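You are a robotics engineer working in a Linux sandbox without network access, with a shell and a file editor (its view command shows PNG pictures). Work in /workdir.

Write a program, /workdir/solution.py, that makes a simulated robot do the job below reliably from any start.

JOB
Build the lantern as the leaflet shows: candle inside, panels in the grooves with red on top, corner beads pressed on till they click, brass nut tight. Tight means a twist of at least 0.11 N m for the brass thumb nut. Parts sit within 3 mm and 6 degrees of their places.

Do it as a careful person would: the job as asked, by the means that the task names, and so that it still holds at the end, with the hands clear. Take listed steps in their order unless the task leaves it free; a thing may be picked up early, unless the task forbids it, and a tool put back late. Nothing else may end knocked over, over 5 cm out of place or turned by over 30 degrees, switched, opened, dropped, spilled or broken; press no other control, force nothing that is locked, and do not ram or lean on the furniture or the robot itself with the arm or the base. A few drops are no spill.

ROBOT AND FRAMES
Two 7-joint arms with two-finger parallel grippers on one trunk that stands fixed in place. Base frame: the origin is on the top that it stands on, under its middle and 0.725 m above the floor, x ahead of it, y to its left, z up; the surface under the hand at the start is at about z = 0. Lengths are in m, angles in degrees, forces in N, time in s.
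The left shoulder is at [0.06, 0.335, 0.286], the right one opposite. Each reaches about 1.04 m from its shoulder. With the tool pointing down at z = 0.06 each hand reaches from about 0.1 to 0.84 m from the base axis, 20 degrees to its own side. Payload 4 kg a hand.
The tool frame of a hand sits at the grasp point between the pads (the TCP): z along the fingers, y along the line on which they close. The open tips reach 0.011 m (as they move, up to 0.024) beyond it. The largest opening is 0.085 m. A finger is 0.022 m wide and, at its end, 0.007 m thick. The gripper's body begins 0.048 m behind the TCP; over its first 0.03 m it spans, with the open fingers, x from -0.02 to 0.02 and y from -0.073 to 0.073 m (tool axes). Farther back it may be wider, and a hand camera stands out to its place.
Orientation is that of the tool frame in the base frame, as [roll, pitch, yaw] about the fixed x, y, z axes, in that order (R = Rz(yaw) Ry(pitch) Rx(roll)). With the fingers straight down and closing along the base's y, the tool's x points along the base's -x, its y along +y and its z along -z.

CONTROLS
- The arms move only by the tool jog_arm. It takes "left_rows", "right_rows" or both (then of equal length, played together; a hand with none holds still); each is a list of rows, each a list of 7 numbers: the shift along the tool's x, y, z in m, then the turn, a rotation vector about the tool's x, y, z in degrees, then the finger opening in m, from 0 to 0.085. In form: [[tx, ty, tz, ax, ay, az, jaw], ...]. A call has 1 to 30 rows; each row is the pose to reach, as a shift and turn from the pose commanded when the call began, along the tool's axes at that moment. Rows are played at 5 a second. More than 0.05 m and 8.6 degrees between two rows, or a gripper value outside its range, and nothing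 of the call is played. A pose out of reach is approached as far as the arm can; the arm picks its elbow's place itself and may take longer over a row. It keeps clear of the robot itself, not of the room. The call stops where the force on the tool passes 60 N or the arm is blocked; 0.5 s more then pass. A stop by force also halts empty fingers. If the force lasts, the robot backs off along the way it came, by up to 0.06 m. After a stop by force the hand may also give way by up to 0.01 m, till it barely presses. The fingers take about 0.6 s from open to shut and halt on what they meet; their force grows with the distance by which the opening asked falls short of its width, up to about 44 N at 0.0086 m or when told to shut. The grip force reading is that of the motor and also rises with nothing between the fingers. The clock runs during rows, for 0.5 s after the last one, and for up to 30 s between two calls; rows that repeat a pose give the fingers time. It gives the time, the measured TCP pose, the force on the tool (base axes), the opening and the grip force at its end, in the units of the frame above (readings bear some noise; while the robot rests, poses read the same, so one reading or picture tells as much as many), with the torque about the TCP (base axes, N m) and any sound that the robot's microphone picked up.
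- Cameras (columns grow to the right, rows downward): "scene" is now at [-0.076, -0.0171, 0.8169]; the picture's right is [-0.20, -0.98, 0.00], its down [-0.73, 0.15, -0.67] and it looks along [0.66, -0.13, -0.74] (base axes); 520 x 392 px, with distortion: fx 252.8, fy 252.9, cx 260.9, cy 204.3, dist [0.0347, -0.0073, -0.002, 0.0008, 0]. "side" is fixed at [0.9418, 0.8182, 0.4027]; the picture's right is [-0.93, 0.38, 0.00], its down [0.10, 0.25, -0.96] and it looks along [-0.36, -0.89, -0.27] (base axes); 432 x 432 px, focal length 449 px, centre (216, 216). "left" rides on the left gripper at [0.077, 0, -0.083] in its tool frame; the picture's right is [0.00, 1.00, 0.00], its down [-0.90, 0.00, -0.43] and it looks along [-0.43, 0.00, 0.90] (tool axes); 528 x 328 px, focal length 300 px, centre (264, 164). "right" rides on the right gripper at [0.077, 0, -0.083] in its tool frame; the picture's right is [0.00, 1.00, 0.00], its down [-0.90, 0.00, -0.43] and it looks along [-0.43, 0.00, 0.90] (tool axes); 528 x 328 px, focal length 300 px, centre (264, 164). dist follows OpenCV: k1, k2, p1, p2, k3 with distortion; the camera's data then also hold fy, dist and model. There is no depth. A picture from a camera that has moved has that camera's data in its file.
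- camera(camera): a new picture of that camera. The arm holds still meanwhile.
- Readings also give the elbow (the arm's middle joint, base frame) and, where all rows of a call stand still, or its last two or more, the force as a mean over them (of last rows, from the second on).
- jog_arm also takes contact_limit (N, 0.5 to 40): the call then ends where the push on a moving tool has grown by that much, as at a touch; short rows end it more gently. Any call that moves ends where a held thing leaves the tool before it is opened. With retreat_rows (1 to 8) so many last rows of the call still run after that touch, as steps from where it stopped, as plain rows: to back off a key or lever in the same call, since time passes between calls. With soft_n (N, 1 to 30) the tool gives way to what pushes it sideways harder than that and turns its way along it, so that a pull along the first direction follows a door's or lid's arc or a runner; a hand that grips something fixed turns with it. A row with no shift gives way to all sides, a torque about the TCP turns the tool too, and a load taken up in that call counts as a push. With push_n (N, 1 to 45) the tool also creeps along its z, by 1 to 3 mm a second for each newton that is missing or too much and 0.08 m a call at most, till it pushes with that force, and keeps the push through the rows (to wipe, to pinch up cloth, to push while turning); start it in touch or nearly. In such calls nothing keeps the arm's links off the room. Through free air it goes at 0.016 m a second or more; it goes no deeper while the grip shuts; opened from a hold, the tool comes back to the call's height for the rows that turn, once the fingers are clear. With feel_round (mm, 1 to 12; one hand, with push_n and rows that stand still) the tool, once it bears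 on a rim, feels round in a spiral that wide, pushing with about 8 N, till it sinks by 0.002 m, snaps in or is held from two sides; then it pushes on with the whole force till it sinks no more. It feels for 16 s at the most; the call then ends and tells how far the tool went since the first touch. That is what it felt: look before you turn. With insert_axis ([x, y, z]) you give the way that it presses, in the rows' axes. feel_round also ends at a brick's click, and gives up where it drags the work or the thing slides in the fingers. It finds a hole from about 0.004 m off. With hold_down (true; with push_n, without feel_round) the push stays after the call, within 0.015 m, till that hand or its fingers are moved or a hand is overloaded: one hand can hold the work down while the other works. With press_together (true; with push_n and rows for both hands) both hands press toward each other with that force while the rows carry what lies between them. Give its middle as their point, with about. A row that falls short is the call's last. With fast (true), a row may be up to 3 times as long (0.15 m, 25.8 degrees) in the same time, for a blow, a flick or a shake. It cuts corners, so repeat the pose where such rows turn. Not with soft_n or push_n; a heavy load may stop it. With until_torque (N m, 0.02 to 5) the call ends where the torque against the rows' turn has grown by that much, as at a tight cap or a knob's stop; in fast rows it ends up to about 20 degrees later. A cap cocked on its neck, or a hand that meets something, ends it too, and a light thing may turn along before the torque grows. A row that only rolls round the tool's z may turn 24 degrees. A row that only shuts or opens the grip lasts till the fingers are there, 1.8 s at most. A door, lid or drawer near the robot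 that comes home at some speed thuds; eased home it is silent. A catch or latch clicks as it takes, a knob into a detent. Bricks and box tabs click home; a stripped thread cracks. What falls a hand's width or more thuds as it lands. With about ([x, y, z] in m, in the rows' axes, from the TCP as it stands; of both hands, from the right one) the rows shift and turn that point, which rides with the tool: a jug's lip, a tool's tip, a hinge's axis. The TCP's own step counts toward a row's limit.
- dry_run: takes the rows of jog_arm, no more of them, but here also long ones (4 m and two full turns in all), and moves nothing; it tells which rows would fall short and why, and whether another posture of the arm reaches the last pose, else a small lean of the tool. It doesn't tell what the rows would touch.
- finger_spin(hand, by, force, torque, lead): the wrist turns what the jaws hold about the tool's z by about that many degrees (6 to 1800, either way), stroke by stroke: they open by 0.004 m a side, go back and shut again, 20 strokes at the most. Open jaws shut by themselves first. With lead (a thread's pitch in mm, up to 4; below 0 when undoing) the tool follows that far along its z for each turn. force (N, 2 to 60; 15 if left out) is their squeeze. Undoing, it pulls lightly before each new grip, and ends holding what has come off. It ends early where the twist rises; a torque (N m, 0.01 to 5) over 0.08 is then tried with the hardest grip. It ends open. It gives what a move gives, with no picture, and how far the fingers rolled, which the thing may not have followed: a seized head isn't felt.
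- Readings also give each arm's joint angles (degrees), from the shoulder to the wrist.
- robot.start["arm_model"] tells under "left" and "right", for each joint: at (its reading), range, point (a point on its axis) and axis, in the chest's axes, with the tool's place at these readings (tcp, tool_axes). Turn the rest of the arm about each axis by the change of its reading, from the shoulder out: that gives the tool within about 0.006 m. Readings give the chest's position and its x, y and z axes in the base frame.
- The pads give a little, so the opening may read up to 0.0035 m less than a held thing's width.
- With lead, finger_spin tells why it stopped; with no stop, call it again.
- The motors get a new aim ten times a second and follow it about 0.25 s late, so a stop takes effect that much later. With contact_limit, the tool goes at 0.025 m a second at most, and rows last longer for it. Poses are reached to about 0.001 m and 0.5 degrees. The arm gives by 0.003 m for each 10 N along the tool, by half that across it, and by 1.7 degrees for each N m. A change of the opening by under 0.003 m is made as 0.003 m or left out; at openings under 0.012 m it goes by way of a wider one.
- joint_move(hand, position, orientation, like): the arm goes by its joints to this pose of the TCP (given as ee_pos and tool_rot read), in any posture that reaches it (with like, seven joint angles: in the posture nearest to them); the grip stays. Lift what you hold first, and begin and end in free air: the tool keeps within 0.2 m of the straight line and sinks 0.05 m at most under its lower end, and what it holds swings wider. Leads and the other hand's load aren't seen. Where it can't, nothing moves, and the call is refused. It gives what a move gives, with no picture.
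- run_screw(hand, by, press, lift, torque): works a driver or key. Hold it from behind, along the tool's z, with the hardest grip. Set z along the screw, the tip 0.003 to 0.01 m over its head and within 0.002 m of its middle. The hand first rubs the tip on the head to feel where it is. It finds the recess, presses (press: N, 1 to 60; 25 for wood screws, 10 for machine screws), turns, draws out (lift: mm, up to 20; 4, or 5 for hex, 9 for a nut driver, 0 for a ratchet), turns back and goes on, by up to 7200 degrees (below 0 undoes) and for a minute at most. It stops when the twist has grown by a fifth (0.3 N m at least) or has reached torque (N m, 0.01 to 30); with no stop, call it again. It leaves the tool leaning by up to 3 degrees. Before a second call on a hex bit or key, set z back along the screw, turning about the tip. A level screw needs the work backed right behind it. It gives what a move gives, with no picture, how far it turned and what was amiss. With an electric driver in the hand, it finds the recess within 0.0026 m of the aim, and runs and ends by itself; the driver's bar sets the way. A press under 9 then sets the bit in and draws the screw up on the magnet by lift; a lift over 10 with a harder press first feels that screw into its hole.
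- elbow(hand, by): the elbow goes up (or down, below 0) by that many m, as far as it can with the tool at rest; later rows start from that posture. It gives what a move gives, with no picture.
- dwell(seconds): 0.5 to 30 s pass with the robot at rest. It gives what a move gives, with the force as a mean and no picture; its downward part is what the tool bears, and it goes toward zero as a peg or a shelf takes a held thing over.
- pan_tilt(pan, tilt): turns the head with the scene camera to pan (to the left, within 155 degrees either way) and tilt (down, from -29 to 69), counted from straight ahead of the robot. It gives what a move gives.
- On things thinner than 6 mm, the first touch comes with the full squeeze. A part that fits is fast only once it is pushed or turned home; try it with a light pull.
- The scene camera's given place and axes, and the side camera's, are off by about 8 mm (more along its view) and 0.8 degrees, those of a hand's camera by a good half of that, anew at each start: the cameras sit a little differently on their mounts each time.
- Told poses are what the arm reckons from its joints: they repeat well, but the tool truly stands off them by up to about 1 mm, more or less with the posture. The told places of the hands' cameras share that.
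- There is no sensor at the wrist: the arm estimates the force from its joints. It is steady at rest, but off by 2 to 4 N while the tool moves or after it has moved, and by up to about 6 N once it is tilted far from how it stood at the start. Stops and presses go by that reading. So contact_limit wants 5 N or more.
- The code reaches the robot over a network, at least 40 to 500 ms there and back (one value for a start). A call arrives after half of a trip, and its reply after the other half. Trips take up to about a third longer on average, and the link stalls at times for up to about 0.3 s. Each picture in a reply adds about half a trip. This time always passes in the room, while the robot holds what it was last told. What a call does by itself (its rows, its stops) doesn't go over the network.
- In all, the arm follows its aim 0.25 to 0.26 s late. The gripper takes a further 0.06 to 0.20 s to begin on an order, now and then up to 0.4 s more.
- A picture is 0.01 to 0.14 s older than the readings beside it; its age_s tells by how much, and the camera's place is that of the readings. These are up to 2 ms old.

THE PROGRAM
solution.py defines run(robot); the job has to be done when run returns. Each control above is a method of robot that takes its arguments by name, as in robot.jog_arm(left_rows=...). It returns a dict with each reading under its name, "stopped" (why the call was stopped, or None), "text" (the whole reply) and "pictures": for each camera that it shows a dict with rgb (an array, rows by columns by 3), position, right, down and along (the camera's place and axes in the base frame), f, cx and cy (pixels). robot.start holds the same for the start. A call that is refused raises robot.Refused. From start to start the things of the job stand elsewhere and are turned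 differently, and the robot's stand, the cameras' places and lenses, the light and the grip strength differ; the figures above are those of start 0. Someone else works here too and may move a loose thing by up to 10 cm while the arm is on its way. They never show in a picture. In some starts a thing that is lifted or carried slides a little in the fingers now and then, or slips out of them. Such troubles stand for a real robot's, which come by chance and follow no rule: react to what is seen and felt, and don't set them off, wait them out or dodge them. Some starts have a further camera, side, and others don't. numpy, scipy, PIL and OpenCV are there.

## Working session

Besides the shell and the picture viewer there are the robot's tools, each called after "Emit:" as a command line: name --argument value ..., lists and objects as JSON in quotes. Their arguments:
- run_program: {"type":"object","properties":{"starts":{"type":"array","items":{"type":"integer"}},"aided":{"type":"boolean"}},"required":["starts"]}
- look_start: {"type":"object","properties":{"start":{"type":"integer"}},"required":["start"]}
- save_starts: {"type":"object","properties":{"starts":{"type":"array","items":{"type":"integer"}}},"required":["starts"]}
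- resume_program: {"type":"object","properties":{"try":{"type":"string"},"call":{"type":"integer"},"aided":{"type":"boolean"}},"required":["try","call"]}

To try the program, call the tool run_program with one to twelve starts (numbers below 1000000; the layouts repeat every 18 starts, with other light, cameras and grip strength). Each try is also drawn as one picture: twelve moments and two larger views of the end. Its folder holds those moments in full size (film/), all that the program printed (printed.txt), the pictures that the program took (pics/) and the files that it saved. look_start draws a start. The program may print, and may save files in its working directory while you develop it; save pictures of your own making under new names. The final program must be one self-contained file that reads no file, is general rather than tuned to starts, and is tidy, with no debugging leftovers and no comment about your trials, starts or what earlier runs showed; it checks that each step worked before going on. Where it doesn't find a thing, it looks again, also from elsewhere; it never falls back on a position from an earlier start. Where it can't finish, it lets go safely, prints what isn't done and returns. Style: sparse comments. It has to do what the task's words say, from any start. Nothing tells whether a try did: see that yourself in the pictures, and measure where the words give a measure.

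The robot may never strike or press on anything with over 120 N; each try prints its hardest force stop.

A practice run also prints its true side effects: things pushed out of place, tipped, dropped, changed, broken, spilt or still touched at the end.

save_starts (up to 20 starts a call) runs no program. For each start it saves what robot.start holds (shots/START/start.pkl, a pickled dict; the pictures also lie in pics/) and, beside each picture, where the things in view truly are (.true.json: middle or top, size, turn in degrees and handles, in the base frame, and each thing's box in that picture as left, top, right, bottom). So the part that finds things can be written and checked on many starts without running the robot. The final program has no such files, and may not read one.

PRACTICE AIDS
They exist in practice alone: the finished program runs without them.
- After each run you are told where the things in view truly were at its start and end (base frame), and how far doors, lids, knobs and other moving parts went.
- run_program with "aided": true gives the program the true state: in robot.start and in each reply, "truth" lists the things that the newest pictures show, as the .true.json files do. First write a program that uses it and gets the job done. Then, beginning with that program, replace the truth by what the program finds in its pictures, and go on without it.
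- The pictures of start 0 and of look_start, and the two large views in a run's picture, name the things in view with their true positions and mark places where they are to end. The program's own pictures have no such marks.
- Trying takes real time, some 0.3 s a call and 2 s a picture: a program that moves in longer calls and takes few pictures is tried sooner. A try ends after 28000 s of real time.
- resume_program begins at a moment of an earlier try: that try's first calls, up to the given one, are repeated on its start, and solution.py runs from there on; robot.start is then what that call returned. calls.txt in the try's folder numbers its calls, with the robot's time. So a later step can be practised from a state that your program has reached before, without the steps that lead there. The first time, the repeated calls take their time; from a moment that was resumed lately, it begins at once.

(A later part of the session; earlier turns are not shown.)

```bash
cd /workdir; awk '/^  \.531 /,/^  \.590 /' runs/016_start42/trace.txt | sed -E 's/ j\[.*ez0...//' | cut -c1-150 | head -75; awk '/^  \.544 /,/^  \.560 /' runs/016_start37/trace.txt | sed -E 's/ j\[.*ez0...//' | cut -c1-200
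```

```text
  .531 1 t941.2 r at [603.5,-136.7,184.6] [-179.9,0.2,-15.0] F[-0.2,-1.1,0.3] o19.6  
  .532 1 t942.0 r at [602.7,-137.1,184.5] [-179.9,0.2,-15.0] F[0.6,-1.1,-0.6] o19.6  
  .533 17 t946.1 r at [603.1,-136.9,172.9] [-180.0,0.3,-15.0] F[-0.7,-0.2,1.0] o19.6 ['stopped in row 17 (right hand): touch'] {'contact_limit': 6.5}
#533 v125 left bead 3.211
  .534 1 t946.8 r at [603.0,-136.8,172.8] [-179.9,0.1,-15.0] F[-0.8,-0.4,3.7] o19.6  
  .535 1 t947.6 r at [602.7,-136.5,172.7] [-179.9,0.1,-15.0] F[-0.7,-0.7,4.8] o19.6  
  .536 1 t948.4 r at [603.1,-136.9,172.7] [-179.8,0.0,-15.0] F[-0.6,-0.5,6.2] o19.6  
  .537 1 t949.1 r at [603.1,-136.7,172.6] [-179.8,-0.1,-15.0] F[-0.7,-0.5,8.9] o19.6  
  .538 1 t949.9 r at [602.9,-136.4,172.6] [-179.7,-0.2,-15.0] F[0.0,-1.1,10.5] o19.6  
  .539 1 t950.7 r at [603.2,-136.8,172.5] [-179.6,-0.2,-15.0] F[-0.6,-0.7,12.6] o19.6  
  .540 2 t951.6 r at [602.7,-136.8,172.4] [-179.6,-0.3,-15.0] F[-0.3,-0.2,13.8] o19.6  
  .541 1 t952.4 r at [602.3,-136.7,171.2] [-179.6,-0.4,-15.0] F[-0.7,-0.7,14.1] o19.6  
  .542 1 t953.2 r at [602.8,-136.8,170.0] [-179.6,-0.3,-15.0] F[-0.7,-0.8,16.3] o19.6  
  .543 1 t954.0 r at [602.7,-136.9,170.0] [-179.6,-0.4,-15.0] F[-0.7,-0.6,17.6] o19.6  
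  .544 1 t954.7 r at [602.9,-136.8,170.0] [-179.6,-0.4,-15.0] F[-1.3,-0.9,20.5] o19.6  
  .545 1 t955.5 r at [602.6,-136.8,170.0] [-179.6,-0.5,-15.0] F[-1.0,-1.5,21.8] o19.6  
  .546 1 t956.3 r at [602.8,-136.7,169.9] [-179.6,-0.5,-15.0] F[-1.4,-1.6,24.6] o19.6  
  .547 1 t957.0 r at [602.8,-136.7,169.9] [-179.7,-0.5,-15.0] F[-1.6,-1.8,26.0] o19.6  
  .548 1 t957.8 r at [602.9,-136.6,169.9] [-179.7,-0.6,-15.0] F[-2.0,-2.0,27.5] o19.6  
  .549 1 t958.6 r at [602.9,-136.8,169.9] [-179.6,-0.6,-15.0] F[-2.5,-1.4,30.4] o19.6  
  .550 1 t959.4 r at [602.7,-136.8,169.9] [-179.6,-0.7,-15.0] F[-1.9,-1.5,31.2] o19.6  
  .551 1 t960.1 r at [602.8,-136.8,169.9] [-179.6,-0.8,-15.0] F[-2.4,-1.8,34.0] o19.6  
  .552 1 t960.9 r at [602.6,-136.7,169.9] [-179.5,-0.8,-15.0] F[-1.8,-2.3,35.2] o19.6  
  .553 9 t963.3 r at [602.7,-136.8,170.3] [-179.9,0.2,-15.0] F[-0.2,-1.8,2.4] o19.6  
  .554 2 t964.4 r at [602.5,-137.3,169.8] [-179.9,0.2,-15.0] F[0.4,-0.7,-0.2] o33.6  
  .555 2 t965.4 r at [602.1,-137.3,199.2] [-179.9,0.1,-15.0] F[-1.1,-0.3,-0.8] o33.6  
  .556 6 t967.2 r at [593.8,-123.5,217.6] [-179.9,0.1,-60.2] F[-0.4,-1.4,0.7] o85.2  
  .558 11 t970.1 r at [588.6,-144.9,218.2] [180.0,0.2,30.2] F[-0.1,-0.1,0.1] o85.2  
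#559 v127 seen bead 0.82 [ 601.8 -137.1  156.9] 0.0 [0.91, 0.91]
  .560 6 t972.9 r at [601.2,-137.4,201.3] [179.9,0.0,-11.8] F[-1.1,-0.9,0.5] o34.4  
#561 v128 seen bead 0.78 [ 601.9 -137.   156.5] 0.0 [0.91, 0.86, 0.77]
  .562 6 t974.9 r at [601.3,-137.8,178.6] [179.9,0.0,-11.8] F[0.2,-0.8,1.1] o34.4  {'contact_limit': 7}
  .563 1 t975.6 r at [601.5,-137.7,175.2] [179.9,0.0,-11.8] F[-0.5,-1.1,0.5] o34.4  
  .564 1 t976.4 r at [601.5,-137.6,175.6] [180.0,-0.1,-11.8] F[-0.4,-1.0,0.4] o34.4  
  .565 1 t977.2 r at [601.8,-136.4,175.4] [179.9,0.0,-11.8] F[-0.2,-0.8,0.3] o34.4  
  .566 1 t978.1 r at [601.7,-136.6,176.4] [180.0,0.0,-11.8] F[0.0,-1.3,0.8] o19.6  
#566 v128 move bead right True True 1.7
  .567 5 t980.0 r at [602.0,-136.3,176.4] [-179.9,-0.3,-1.7] F[-0.1,-2.3,0.8] o19.6 ['stopped in row 5 (right hand): touch'] {'contact_limit': 6.5}
  .568 1 t980.8 r at [601.9,-136.7,176.3] [-179.9,-0.4,-2.2] F[-0.6,-1.5,3.8] o19.6  
  .569 1 t981.6 r at [602.1,-136.4,176.2] [-179.9,-0.4,-2.2] F[-1.0,-1.6,6.1] o19.6  
  .570 1 t982.3 r at [601.7,-136.6,176.1] [-179.8,-0.6,-2.2] F[-1.3,-1.6,8.4] o19.6  
  .571 1 t983.1 r at [602.5,-136.7,176.1] [-179.8,-0.6,-2.2] F[-1.3,-1.5,9.3] o19.6  
  .572 2 t984.1 r at [602.2,-136.2,176.0] [-180.0,-0.6,-2.3] F[-1.1,-2.2,11.3] o19.6  
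  .573 1 t984.9 r at [602.6,-136.6,175.9] [-179.9,-0.6,-2.3] F[-0.8,-1.5,12.8] o19.6  
  .574 2 t985.8 r at [602.3,-136.7,174.9] [-179.9,-0.7,-2.3] F[0.0,-1.2,14.4] o19.6  
  .575 1 t986.6 r at [601.9,-136.5,174.6] [-179.9,-0.8,-2.3] F[0.7,-1.0,15.4] o19.2  
  .576 1 t987.4 r at [601.7,-136.9,173.1] [-179.9,-0.7,-2.3] F[0.1,-1.0,15.2] o19.2 ['heard: snap'] 
  .577 4 t988.8 r at [601.9,-136.9,173.2] [179.9,0.1,-0.8] F[-0.1,0.5,1.4] o19.2  
  .578 2 t989.9 r at [601.6,-136.7,172.0] [179.9,0.1,-0.8] F[0.8,-0.7,0.5] o34.4  
  .579 2 t991.0 r at [601.0,-136.7,198.8] [179.9,0.1,-0.8] F[-0.5,-1.0,0.4] o34.4  
  .580 6 t993.0 r at [590.6,-125.4,216.9] [179.8,-0.1,-45.6] F[-0.6,0.0,-0.8] o84.8  
  .582 11 t996.0 r at [590.5,-147.7,217.7] [-179.9,0.5,44.2] F[-0.3,0.1,0.2] o84.8  
#583 v130 seen bead 0.77 [ 601.9 -137.2  154.6] 0.0 [0.88, 0.84]
#583 v130 placed bead [-0.6 -0.6  1. ] [-0.6 -0.6  1. ] 0.0
  .584 8 t998.7 r at [665.9,-402.5,100.2] [-179.6,0.3,37.8] F[-1.2,-0.5,0.8] o84.8  
  .586 11 t1001.5 r at [671.8,-389.5,101.1] [179.9,-0.3,-51.8] F[-0.8,-1.7,-1.2] o84.8  
#587 v132 seen bead 0.78 [ 675.4 -395.8   19.1] 0.0 [0.86, 0.88]
  .588 7 t1004.7 r at [675.0,-396.0,63.7] [179.9,0.0,-1.1] F[-1.2,-0.2,0.7] o34.0  
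#589 v133 seen bead 0.78 [ 675.2 -395.7   19.1] 0.0 [0.72, 0.94, 0.85]
  .590 7 t1006.9 r at [675.2,-395.3,38.8] [179.9,0.0,-1.2] F[0.3,-0.9,0.8] o34.0  {'contact_limit': 7}
  .544 4 t994.9 r at [709.9,-325.9,112.5] [179.7,0.2,0.2] F[2.5,0.4,1.7] o36.4  
  .545 6 t997.2 r at [703.6,-330.8,94.0] [-180.0,0.3,41.8] F[-0.1,-0.1,0.2] o85.3  
  .547 11 t1000.8 r at [704.3,-319.4,94.3] [-179.9,0.1,-48.6] F[3.1,-1.5,0.3] o85.3  
#548 v140 seen nut 0.76 [ 709.9 -326.2   10.9] 2.321 [0.77, 0.83]
  .549 8 t1005.2 r at [710.2,-326.1,64.2] [179.9,-10.4,2.3] F[0.9,-0.8,2.7] o40.7  
#550 v141 seen nut 0.77 [ 710.  -326.4   11.1] 3.056 [0.73, 0.82, 0.83]
  .551 9 t1009.2 r at [710.1,-327.0,32.5] [179.9,-10.4,2.3] F[2.5,-1.3,2.4] o40.7  {'contact_limit': 7}
  .552 1 t1010.2 r at [710.3,-327.1,29.1] [179.9,-10.4,2.3] F[2.4,-1.8,2.7] o40.7  
  .553 1 t1011.2 r at [710.3,-325.9,29.5] [179.9,-10.5,2.3] F[1.3,-1.9,2.8] o40.7  
  .554 1 t1012.5 r at [710.2,-326.1,29.3] [179.9,-10.4,2.3] F[1.0,-1.7,2.6] o26.3  
#554 v141 move nut right False False 1.6
  .555 3 t1013.9 r at [710.2,-325.7,56.8] [179.9,-10.4,2.3] F[1.2,0.0,-2.1] o26.3  
  .556 6 t1016.0 r at [643.6,-345.1,62.0] [180.0,-8.3,-0.1] F[2.0,-0.9,1.3] o26.3  
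#557 v142 load nut 0.0 [-0.5 -0.2 -0.  -0.   0.   0.4  0. ] [0.82, 0.82, 0.26, 0.3, 0.3, 0.81] 40
  .558 1 t1017.6 r at [642.6,-343.8,53.5] [179.9,-8.1,-0.1] F[1.3,0.4,0.2] o26.3  
  .559 1 t1018.6 r at [643.2,-345.1,53.8] [180.0,-8.2,-0.1] F[0.4,0.1,-0.2] o26.3  
  .560 8 t1021.0 r at [643.6,-345.1,38.8] [180.0,-8.2,-0.1] F[1.7,-0.3,3.4] o26.3  {'contact_limit': 6.5}
```

```bash
cd /workdir; ls; wc -l src/*.py dev/*.py; cat dev/build.sh; cat dev/main.py
```

```text
__pycache__
dev
pics
runs
shots
solution.py
src
start0
v
    84 src/10_geom.py
    70 src/20_shape.py
    89 src/25_models.py
   164 src/30_view.py
   164 src/35_find.py
   133 src/40_hand.py
   122 src/50_plan.py
   482 src/60_job.py
    29 dev/a1.py
    28 dev/base0.py
    14 dev/c1.py
    33 dev/c2.py
    22 dev/cal1.py
    11 dev/camvar.py
    10 dev/camvar2.py
    41 dev/dbg.py
    22 dev/f1.py
    11 dev/lst.py
    19 dev/m1.py
    27 dev/m2.py
     3 dev/m3.py
    16 dev/m4.py
     9 dev/main.py
    15 dev/mont.py
    15 dev/p1.py
    11 dev/p2.py
    16 dev/p3.py
    22 dev/resume.py
    32 dev/rmain.py
    14 dev/scenes.py
    54 dev/tools.py
    15 dev/truth.py
     8 dev/x1.py
  1805 total
#!/bin/bash
# build.sh main.py [nodebug]
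cd /workdir; cat src/[1-8]*.py $1 > solution.py; [ -z "$2" ] && cat dev/dbg.py >> solution.py; python3 -m py_compile solution.py


def run(robot):
    job = Job(robot)
    try:
        job.build()
    except (Trouble, Stuck) as trouble:
        print(trouble)
    job.finish()
```

```bash
cd /workdir; cat src/10_geom.py src/20_shape.py src/25_models.py
```

```text
"""Builds the festive lantern in the leaflet's order, guided by the two hand cameras."""
import collections
import functools
import itertools

import cv2
import numpy as np
from scipy.spatial import ConvexHull
from scipy.spatial.transform import Rotation

MM = 0.001
X, Y, Z = np.eye(3)


# ---------------------------------------------------------------- poses

def unit(v):
    return v / np.maximum(np.linalg.norm(v, axis=-1, keepdims=True), 1e-12)


def pose(p=(0, 0, 0), R=np.eye(3)):
    T = np.eye(4)
    T[:3, :3], T[:3, 3] = R, p
    return T


def shift(x=0.0, y=0.0, z=0.0):
    return pose((x, y, z))


def turn(axis, degrees):
    return pose(R=cv2.Rodrigues(np.radians(degrees) * np.asarray(axis, float))[0])


def nudge(x):
    return pose(x[:3], cv2.Rodrigues(np.array(x[3:6], float))[0])


def inv(T):
    return pose(-T[:3, :3].T @ T[:3, 3], T[:3, :3].T)


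def apply(T, points):
    return np.asarray(points) @ T[:3, :3].T + T[:3, 3]


def rotvec(T):
    return Rotation.from_matrix(T[:3, :3]).as_rotvec(degrees=True)


def wrap(angle, period=360.0):
    return (angle + period / 2) % period - period / 2


def yaw_of(T):
    return np.degrees(np.arctan2(T[1, 0] - T[0, 1], T[0, 0] + T[1, 1]))


def tilt_of(T):
    return np.degrees(np.arctan2(np.hypot(T[0, 2], T[1, 2]), T[2, 2]))


def flat(p, yaw=0.0):
    return pose(p) @ turn(Z, yaw)


def tipped(axis):
    """The shortest turn from upright to this axis."""
    side = np.cross(Z, axis)
    return turn(unit(side) if side.any() else X, np.degrees(np.arccos(np.clip(axis[2], -1, 1))))


def gap(a, b):
    return np.linalg.norm(a[:3, 3] - b[:3, 3])


FLIP = turn(Y, 180)


def down(p, yaw=0.0, lean=0.0):
    """Tool pointing down; at yaw 0 the fingers close along y and the camera is on the robot's side."""
    return flat(p, yaw) @ FLIP @ turn(Y, lean)


# ---------------------------------------------------------------- shapes

def box(x, y, z):
    spans = [s if np.ndim(s) else (-s / 2, s / 2) for s in (x, y, z)]
    return np.array([(a, b, c) for a in spans[0] for b in spans[1] for c in spans[2]]) * MM


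def lathe(profile, sides=24):
    a = np.arange(sides) * 2 * np.pi / sides
    return np.vstack([np.c_[r * np.cos(a), r * np.sin(a), np.full(sides, z)] for r, z in profile]) * MM


def square(side, z, x=0.0, y=0.0):
    return np.array([(x + a * side / 2, y + b * side / 2, z) for a, b in ((1, 1), (-1, 1), (-1, -1), (1, -1))]) * MM


class Shape:
    """Convex solids plus outlines drawn on faces (anticlockwise); `blind` solids only hide things."""

    def __init__(self, solids, loops=(), blind=(), crease=50, tone=None):
        self.tone, self.solids = tone, [*solids, *blind]
        self.points = np.vstack(self.solids)
        self.centre = (self.points.min(0) + self.points.max(0)) / 2
        self.size = np.linalg.norm(self.points - self.centre, axis=1).max() + MM
        self.planes = [np.unique(ConvexHull(s).equations.round(7), axis=0) for s in self.solids]
        edges = []
        for solid in solids:
            hull = ConvexHull(solid)
            for i, others in enumerate(hull.neighbors):
                for k, j in enumerate(others):
                    n1, n2 = hull.equations[[i, j], :3]
                    if j > i and n1 @ n2 < 0.9999:
                        a, b = solid[np.delete(hull.simplices[i], k)]
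                        edges.append([*a, *b, *n1, *n2, n1 @ n2 < np.cos(np.radians(crease))])
        for loop in loops:
            n = unit(np.cross(loop[1] - loop[0], loop[2] - loop[1]))
            edges += [[*a, *b, *n, *n, True] for a, b in zip(loop, np.roll(loop, -1, 0))]
        edges = np.array(edges, float).reshape(-1, 13)
        self.a, self.b, self.n1, self.n2 = (edges[:, k:k + 3] for k in (0, 3, 6, 9))
        self.sharp = edges[:, 12] > 0

    def cloud(self):
        """Points that fill the shape, some 6 mm apart."""
        parts = [self.points]
        for solid, planes in zip(self.solids, self.planes):
            axes = (np.linspace(a, b, int((b - a) / (7 * MM)) + 2) for a, b in zip(solid.min(0), solid.max(0)))
            grid = np.stack(np.meshgrid(*axes), -1).reshape(-1, 3)
            parts.append(grid[(grid @ planes[:, :3].T + planes[:, 3]).max(1) < 1e-6])
        points = np.vstack(parts)
        return points[np.unique((points / (3 * MM)).round(), axis=0, return_index=True)[1]]

    def distance(self, points):
        """A lower bound on the distance to the nearest of the points."""
        return min((planes[:, :3] @ points.T + planes[:, 3:]).max(0).min(initial=1.0) for planes in self.planes)

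    def hides(self, eye, points, slack=0.25 * MM):
        hidden = np.zeros(len(points), bool)
        if not (np.linalg.norm(np.cross(self.centre - eye, unit(points - eye)), axis=1) < self.size).any():
            return hidden
        for planes in self.planes:
            start = planes[:, :3] @ eye + planes[:, 3] + slack
            rate = (points - eye) @ planes[:, :3].T
            t = -start / np.where(np.abs(rate) < 1e-12, 1e-12, rate)
            enter = np.where(rate < 0, t, 0).max(1)
            leave = np.where(rate >= 0, t, 1).min(1)
            hidden |= np.maximum(enter, 0) < np.minimum(leave, 1)
        return hidden


CORNERS = [(52, 52), (52, -52), (-52, -52), (-52, 52)]
MAT_TOP, MAT_HALF = 9 * MM, np.array([146, 406]) * MM

# Mean and spread of log green, red/green and blue/green, relative to the mat's colour.
COLOURS = {"mat": ((-0.12, 0.01, 0.01), (0.2, 0.03, 0.04)), "table": ((-0.1, 0.15, -0.21), (0.16, 0.03, 0.05)),
           "pale": ((-0.35, 0.08, -0.07), (0.25, 0.06, 0.08)), "wood": ((-0.85, 0.3, -0.2), (0.33, 0.08, 0.11)),
           "red": ((-1.3, 1.1, 0.1), (0.5, 0.3, 0.17)), "blue": ((-1.4, -0.1, 0.7), (0.45, 0.3, 0.2)),
           "slate": ((-0.85, -0.11, 0.19), (0.25, 0.05, 0.06)), "brass": ((-0.6, 0.25, -0.8), (0.45, 0.1, 0.27)),
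           "wax": ((0.17, -0.03, 0.08), (0.15, 0.035, 0.04))}


class Kind:
    """A part of the kit, with its origin in the middle of the face it stands on; sizes are given in mm.

    grip: its width between the fingers, the height at which they hold it and how far their tips go past that;
    middle: the height of its bulk; sides: how many ways round it fits, 0 if it is round;
    tilts: the ways it may lie; stroke: how far it slides into its place."""

    def __init__(self, name, shape, colours=(), grip=(0, 0, 0), middle=0, sides=0, tilts=(0,), stroke=0):
        self.name, self.shape, self.colours, self.sides, self.tilts = name, shape, colours, sides, tilts
        self.width, self.hold, self.depth = np.array(grip) * MM
        self.middle, self.stroke = middle * MM, stroke * MM
        self.radius = np.hypot(*shape.points[:, :2].T).max()


def post_shape():
    ribs = [np.vstack([box((2 * a, 9 * a), (2 * b, 9 * b), (0, 106)),
                       box((3.5 * a, 9 * a), (3.5 * b, 9 * b), (106, 110))]) for a in (1, -1) for b in (1, -1)]
    return Shape([*ribs, lathe([(3, 110), (3, 129), (1.7, 132)], 12), box(7.7, 7.7, (-12, 0))],
                 blind=[box(17, 17, (0, 106)), box(10, 10, (0, 110))])


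BASE = Kind("base", Shape(
    [box(136, 136, (-16, 0))],
    [*(square(8.3, 0, *c) for c in CORNERS), lathe([(19.4, 8.4)], 32), lathe([(23.7, 8.4)], 32)],
    [lathe([(23.5, 0), (23.5, 8.2)])]), ["wood"], sides=4)
CANDLE = Kind("candle", Shape(
    [lathe([(18.75, 0), (18.75, 41.5)], 32), lathe([(3, 41.5), (4.5, 48.5), (0.8, 61)], 12)]),
    ["wax"], (37.5, 26, 11), middle=21, tilts=(0, 18, 90), stroke=8.4)
POST = Kind("post", post_shape(), ["wood", "brass"], (18, 90, 13), middle=55, sides=4, stroke=12)
PANEL = Kind("panel", Shape([box(93, 3, (0, 108))]), ["red", "blue"], (3, 92, 16), middle=54, sides=2, stroke=110)
FRAME = Kind("top frame", Shape(
    [box(136, 136, (0, 10)), box(22, 22, (10, 30)), lathe([(3, 30), (3, 59.5), (2, 61)], 12)],
    [*(square(8.5, 10, *c) for c in CORNERS), *(square(26, 10, a * 22 / 52, b * 22 / 52) for a, b in CORNERS)]),
    ["wood"], (22, 21, 8), middle=10, sides=4, stroke=22)
BEAD = Kind("bead", Shape(
    [lathe([(8, 0), (9.9, 4), (9.9, 15), (4.8, 20)])], [lathe([(3.8, 0)], 12)[::-1]], crease=180, tone=(1, -1, -0.6)),
    ["red"], (20, 10, 7), middle=10, tilts=(0, 25, 90, 134, 180), stroke=12)
ROOF = Kind("roof", Shape(
    [np.vstack([square(84.6, 0), square(84.6, 3.5), square(30, 23)]), box(30, 30, (23, 40))], [square(7.6, 40)]),
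    ["slate"], (30, 32, 6.5), middle=15, sides=4, stroke=15)
NUT = Kind("nut", Shape(
    [lathe([(13.1, 0), (13.1, 15.5)]), lathe([(12, 15.5), (12, 18), (2, 29)])], [lathe([(3.8, 0)], 12)[::-1]],
    crease=180), ["brass"], (26.4, 9, 6), middle=11, tilts=(0, 23, 90, 131), stroke=11)
RACKS = {POST: Kind("rack", Shape([box(40, 66, (0, 14))])), PANEL: Kind("rack", Shape([box(60, 60, (0, 21))]))}
EAVES = Shape([], blind=[box(136, y, (-110, 0)) for y in ((-68, -66), (66, 68))]
              + [box(x, 136, (-110, 0)) for x in ((-68, -66), (66, 68))])

UPPER_ARM, FOREARM, WRIST = 0.4208, 0.3143, 0.3095
MOUNT = pose((0.077, 0, -0.083)) @ turn(Z, 90) @ turn(X, -25.47)


def tip(opening):
    """How far the fingertips reach beyond the TCP."""
    return np.sqrt(0.0571 ** 2 - (opening / 2 - 0.0054) ** 2) - 0.0330


def finger_solids(opening):
    y, z = opening / MM / 2, tip(opening) / MM
    side = [box(22.5, (y, y + 7), (z - 38, z)),
            np.vstack([box(16, (y, y + 13), (z - 8, z - 6)), box(18, (y, y + 15), (z - 42, z - 40))]),
            box(28, (y, y + 26), (z - 54, z - 39)),
            np.vstack([box(38, (y, y + 14), (z - 62, z - 46)), box(38, (4, 22), (-70, -50))]),
            np.vstack([box(16, (y + 14, y + 28), (z - 52, z - 42)), box(16, (45, 66 + y / 5), (-75, -60))])]
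    return side + [s * (1, -1, 1) for s in side]


@functools.lru_cache(None)
def fingers(opening_mm):
    return Shape([], blind=finger_solids(opening_mm * MM))


@functools.lru_cache(None)
def gripper(opening_mm):
    """The whole hand, with its camera and the wrist."""
    return Shape([], blind=[*finger_solids(opening_mm * MM), box(42, 80, (-100, -38)),
                            lathe([(39, -98), (48, -150), (48, -350)], 12),
                            box((-55, 0), 60, (-124, -80)), box((0, 102), 30, (-125, -74)),
                            box((0, 85), 96, (-187, -140))])
```

```bash
cd /workdir; cat src/40_hand.py
```

```text
# ---------------------------------------------------------------- hands

class Trouble(Exception):
    """A step went wrong and may be tried again."""


class Stuck(Exception):
    """The job cannot go on."""


class Hand:
    def __init__(self, robot, side):
        self.robot, self.side = robot, side
        self.sign = 1 if side == "left" else -1
        self.shoulder = np.array([0.06, 0.335 * self.sign, 0.286])
        self.mount, self.offset, self.offsets, self.mat = MOUNT.copy(), np.zeros(3), [], None
        self.clicks = 0
        self.read(robot.start)
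        self.aim, self.jaw = self.at.copy(), 0.085
        self.load = self.held = None
        self.shunned = []

    def read(self, reply):
        self.reply = reply
        get = lambda name: reply[f"{self.side}_{name}"]
        self.at = pose(get("ee_pos"), Rotation.from_euler("xyz", get("tool_rot"), degrees=True).as_matrix())
        self.force, self.twist, self.opening = np.array(get("contact_force")), get("wrist_torque")[2], get("opening")
        self.clicks += any(word in line for line in reply["text"].splitlines() if line.startswith("heard")
                           for word in ("snap", "click"))

    def order(self, control, **arguments):
        try:
            self.read(getattr(self.robot, control)(**arguments))
        except self.robot.Refused as refusal:
            raise Trouble(f"a move was refused ({refusal})")
        return self.reply["stopped"]

    def look(self):
        view = View(self.robot.camera(camera=self.side)["pictures"][self.side], self)
        if len(self.offsets) < 8:
            self.offsets.append(self.at[:3, 3] - view.told[:3, 3])
            self.offset = np.mean(self.offsets, 0)
        return view

    def bearing(self, T):
        x, y, _ = T[:3, 3] - self.shoulder
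        return np.degrees(np.arctan2(y, x))

    def stretch(self, T):
        return np.linalg.norm(apply(T, -WRIST * Z) - self.shoulder)

    def strain(self, T):
        """How awkward a pose is for the arm with its elbow up; infinite beyond its limits."""
        stretch = self.stretch(T)
        if not 0.27 < stretch < 0.714:
            return np.inf
        line = (apply(T, -WRIST * Z) - self.shoulder) / stretch
        droop = np.arccos((FOREARM ** 2 + stretch ** 2 - UPPER_ARM ** 2) / (2 * FOREARM * stretch))
        forearm = (line * np.cos(droop) + unit(line * line[2] - Z) * np.sin(droop)) @ T[:3, :3]
        bend, roll = np.degrees([np.arccos(forearm[2]), np.arctan2(forearm[1], forearm[0])])
        upright = wrap(yaw_of(T @ FLIP) - self.bearing(T) + 180)
        if not 15 < bend < 108 or max(abs(roll), abs(upright)) > 150 or abs(roll - upright) > 110:
            return np.inf
        failures = sum(gap(P, T) < 0.012 and np.abs(P - T).max() < 0.4 for P in self.shunned)
        return (max(stretch - 0.67, 0) / 0.04) ** 2 + (roll / 140) ** 4 + 1.5 * failures

    def within_reach(self, T, pivot, limit=0.714):
        """The pose, leant outwards about the pivot as far as the arm needs."""
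        axis = unit(np.cross(pivot - self.shoulder, Z))
        leant = (pose(pivot) @ turn(axis, angle) @ pose(-pivot) @ T for angle in range(46))
        return next((P for P in leant if self.stretch(P) < limit), T)

    def heading(self, T):
        """The tool's yaw, counted the way round that the wrist allows."""
        middle = self.bearing(T) + self.sign * 176
        return middle + wrap(yaw_of(T @ FLIP) - middle)

    def path(self, start, end, step=0.045):
        yaws = self.heading(start), self.heading(end)
        if abs(yaws[1] - yaws[0]) > 345:
            yaws = yaws[0], yaws[0] + wrap(yaws[1] - yaws[0])
        leans = [rotvec(turn(Z, -yaw) @ T @ FLIP) for yaw, T in zip(yaws, (start, end))]
        swing = abs(yaws[1] - yaws[0]) + np.linalg.norm(leans[1] - leans[0])
        count = int(np.ceil(max(gap(start, end) / step, swing / 8.2, 1)))
        mix = lambda a, b, s: a + (b - a) * s
        return [flat(mix(start[:3, 3], end[:3, 3], s), mix(*yaws, s)) @ nudge([0, 0, 0, *np.radians(mix(*leans, s))])
                @ FLIP for s in np.arange(1, count + 1) / count]

    def track(self, *corners, step):
        legs = [(a, b) for a, b in zip(corners, corners[1:]) if not np.allclose(a, b)]
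        return [corners[0], *(T for leg in legs for T in self.path(*leg, step))]

    def play(self, poses, jaw, **options):
        rows = [[*map(float, (inv(self.aim) @ T)[:3, 3]), *map(float, rotvec(inv(self.aim) @ T)), float(jaw)]
                for T in poses]
        stopped, self.jaw = self.order("jog_arm", **{self.side + "_rows": rows}, **options), jaw
        adrift = gap(self.at, poses[-1]) > 4 * MM and np.linalg.norm(self.force) < 6
        self.aim = self.at.copy() if stopped or adrift else poses[-1]
        if self.load and (self.opening < self.load.kind.width - 2.5 * MM or "left the tool" in (stopped or "")):
            self.load.lost_at, name, self.load = self.at[:3, 3], self.load.kind.name, None
            raise Trouble(f"the {name} left the fingers")
        return stopped

    def move(self, *targets, jaw=None, step=0.045, rest=0, **options):
        """Goes through the targets in straight lines; returns why it stopped early, if it did."""
        poses = [self.aim]
        for target in targets or [self.aim]:
            poses += self.path(poses[-1], target, step)
        poses = poses[1:] + [poses[-1]] * rest
        while poses:
            count = next((k for k, T in enumerate(poses[:30]) if np.linalg.norm(rotvec(inv(self.aim) @ T)) > 170), 30)
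            stopped = self.play(poses[:count], self.jaw if jaw is None else jaw, **options)
            if stopped:
                return stopped
            poses = poses[count:]
        return None

    def go(self, *targets, **options):
        """A move that should meet nothing."""
        stopped = self.move(*targets, **options)
        if stopped or gap(self.at, targets[-1]) > 6 * MM:
            raise Trouble(f"the {self.side} arm did not get there ({stopped or 'out of reach'})")

    def settle(self, target, point):
        """Works off what friction leaves between the target and a point that rides with the tool."""
        for _ in range(3):
            miss = apply(target, point) - apply(self.at, point)
            if np.hypot(*miss[:2]) < 0.65 * MM and abs(miss[2]) < 1.2 * MM:
                break
            self.go(pose(miss * np.clip(1 - 0.5 * MM / np.linalg.norm(miss), 0.4, 1)) @ self.aim)
        self.aim = target.copy()
```

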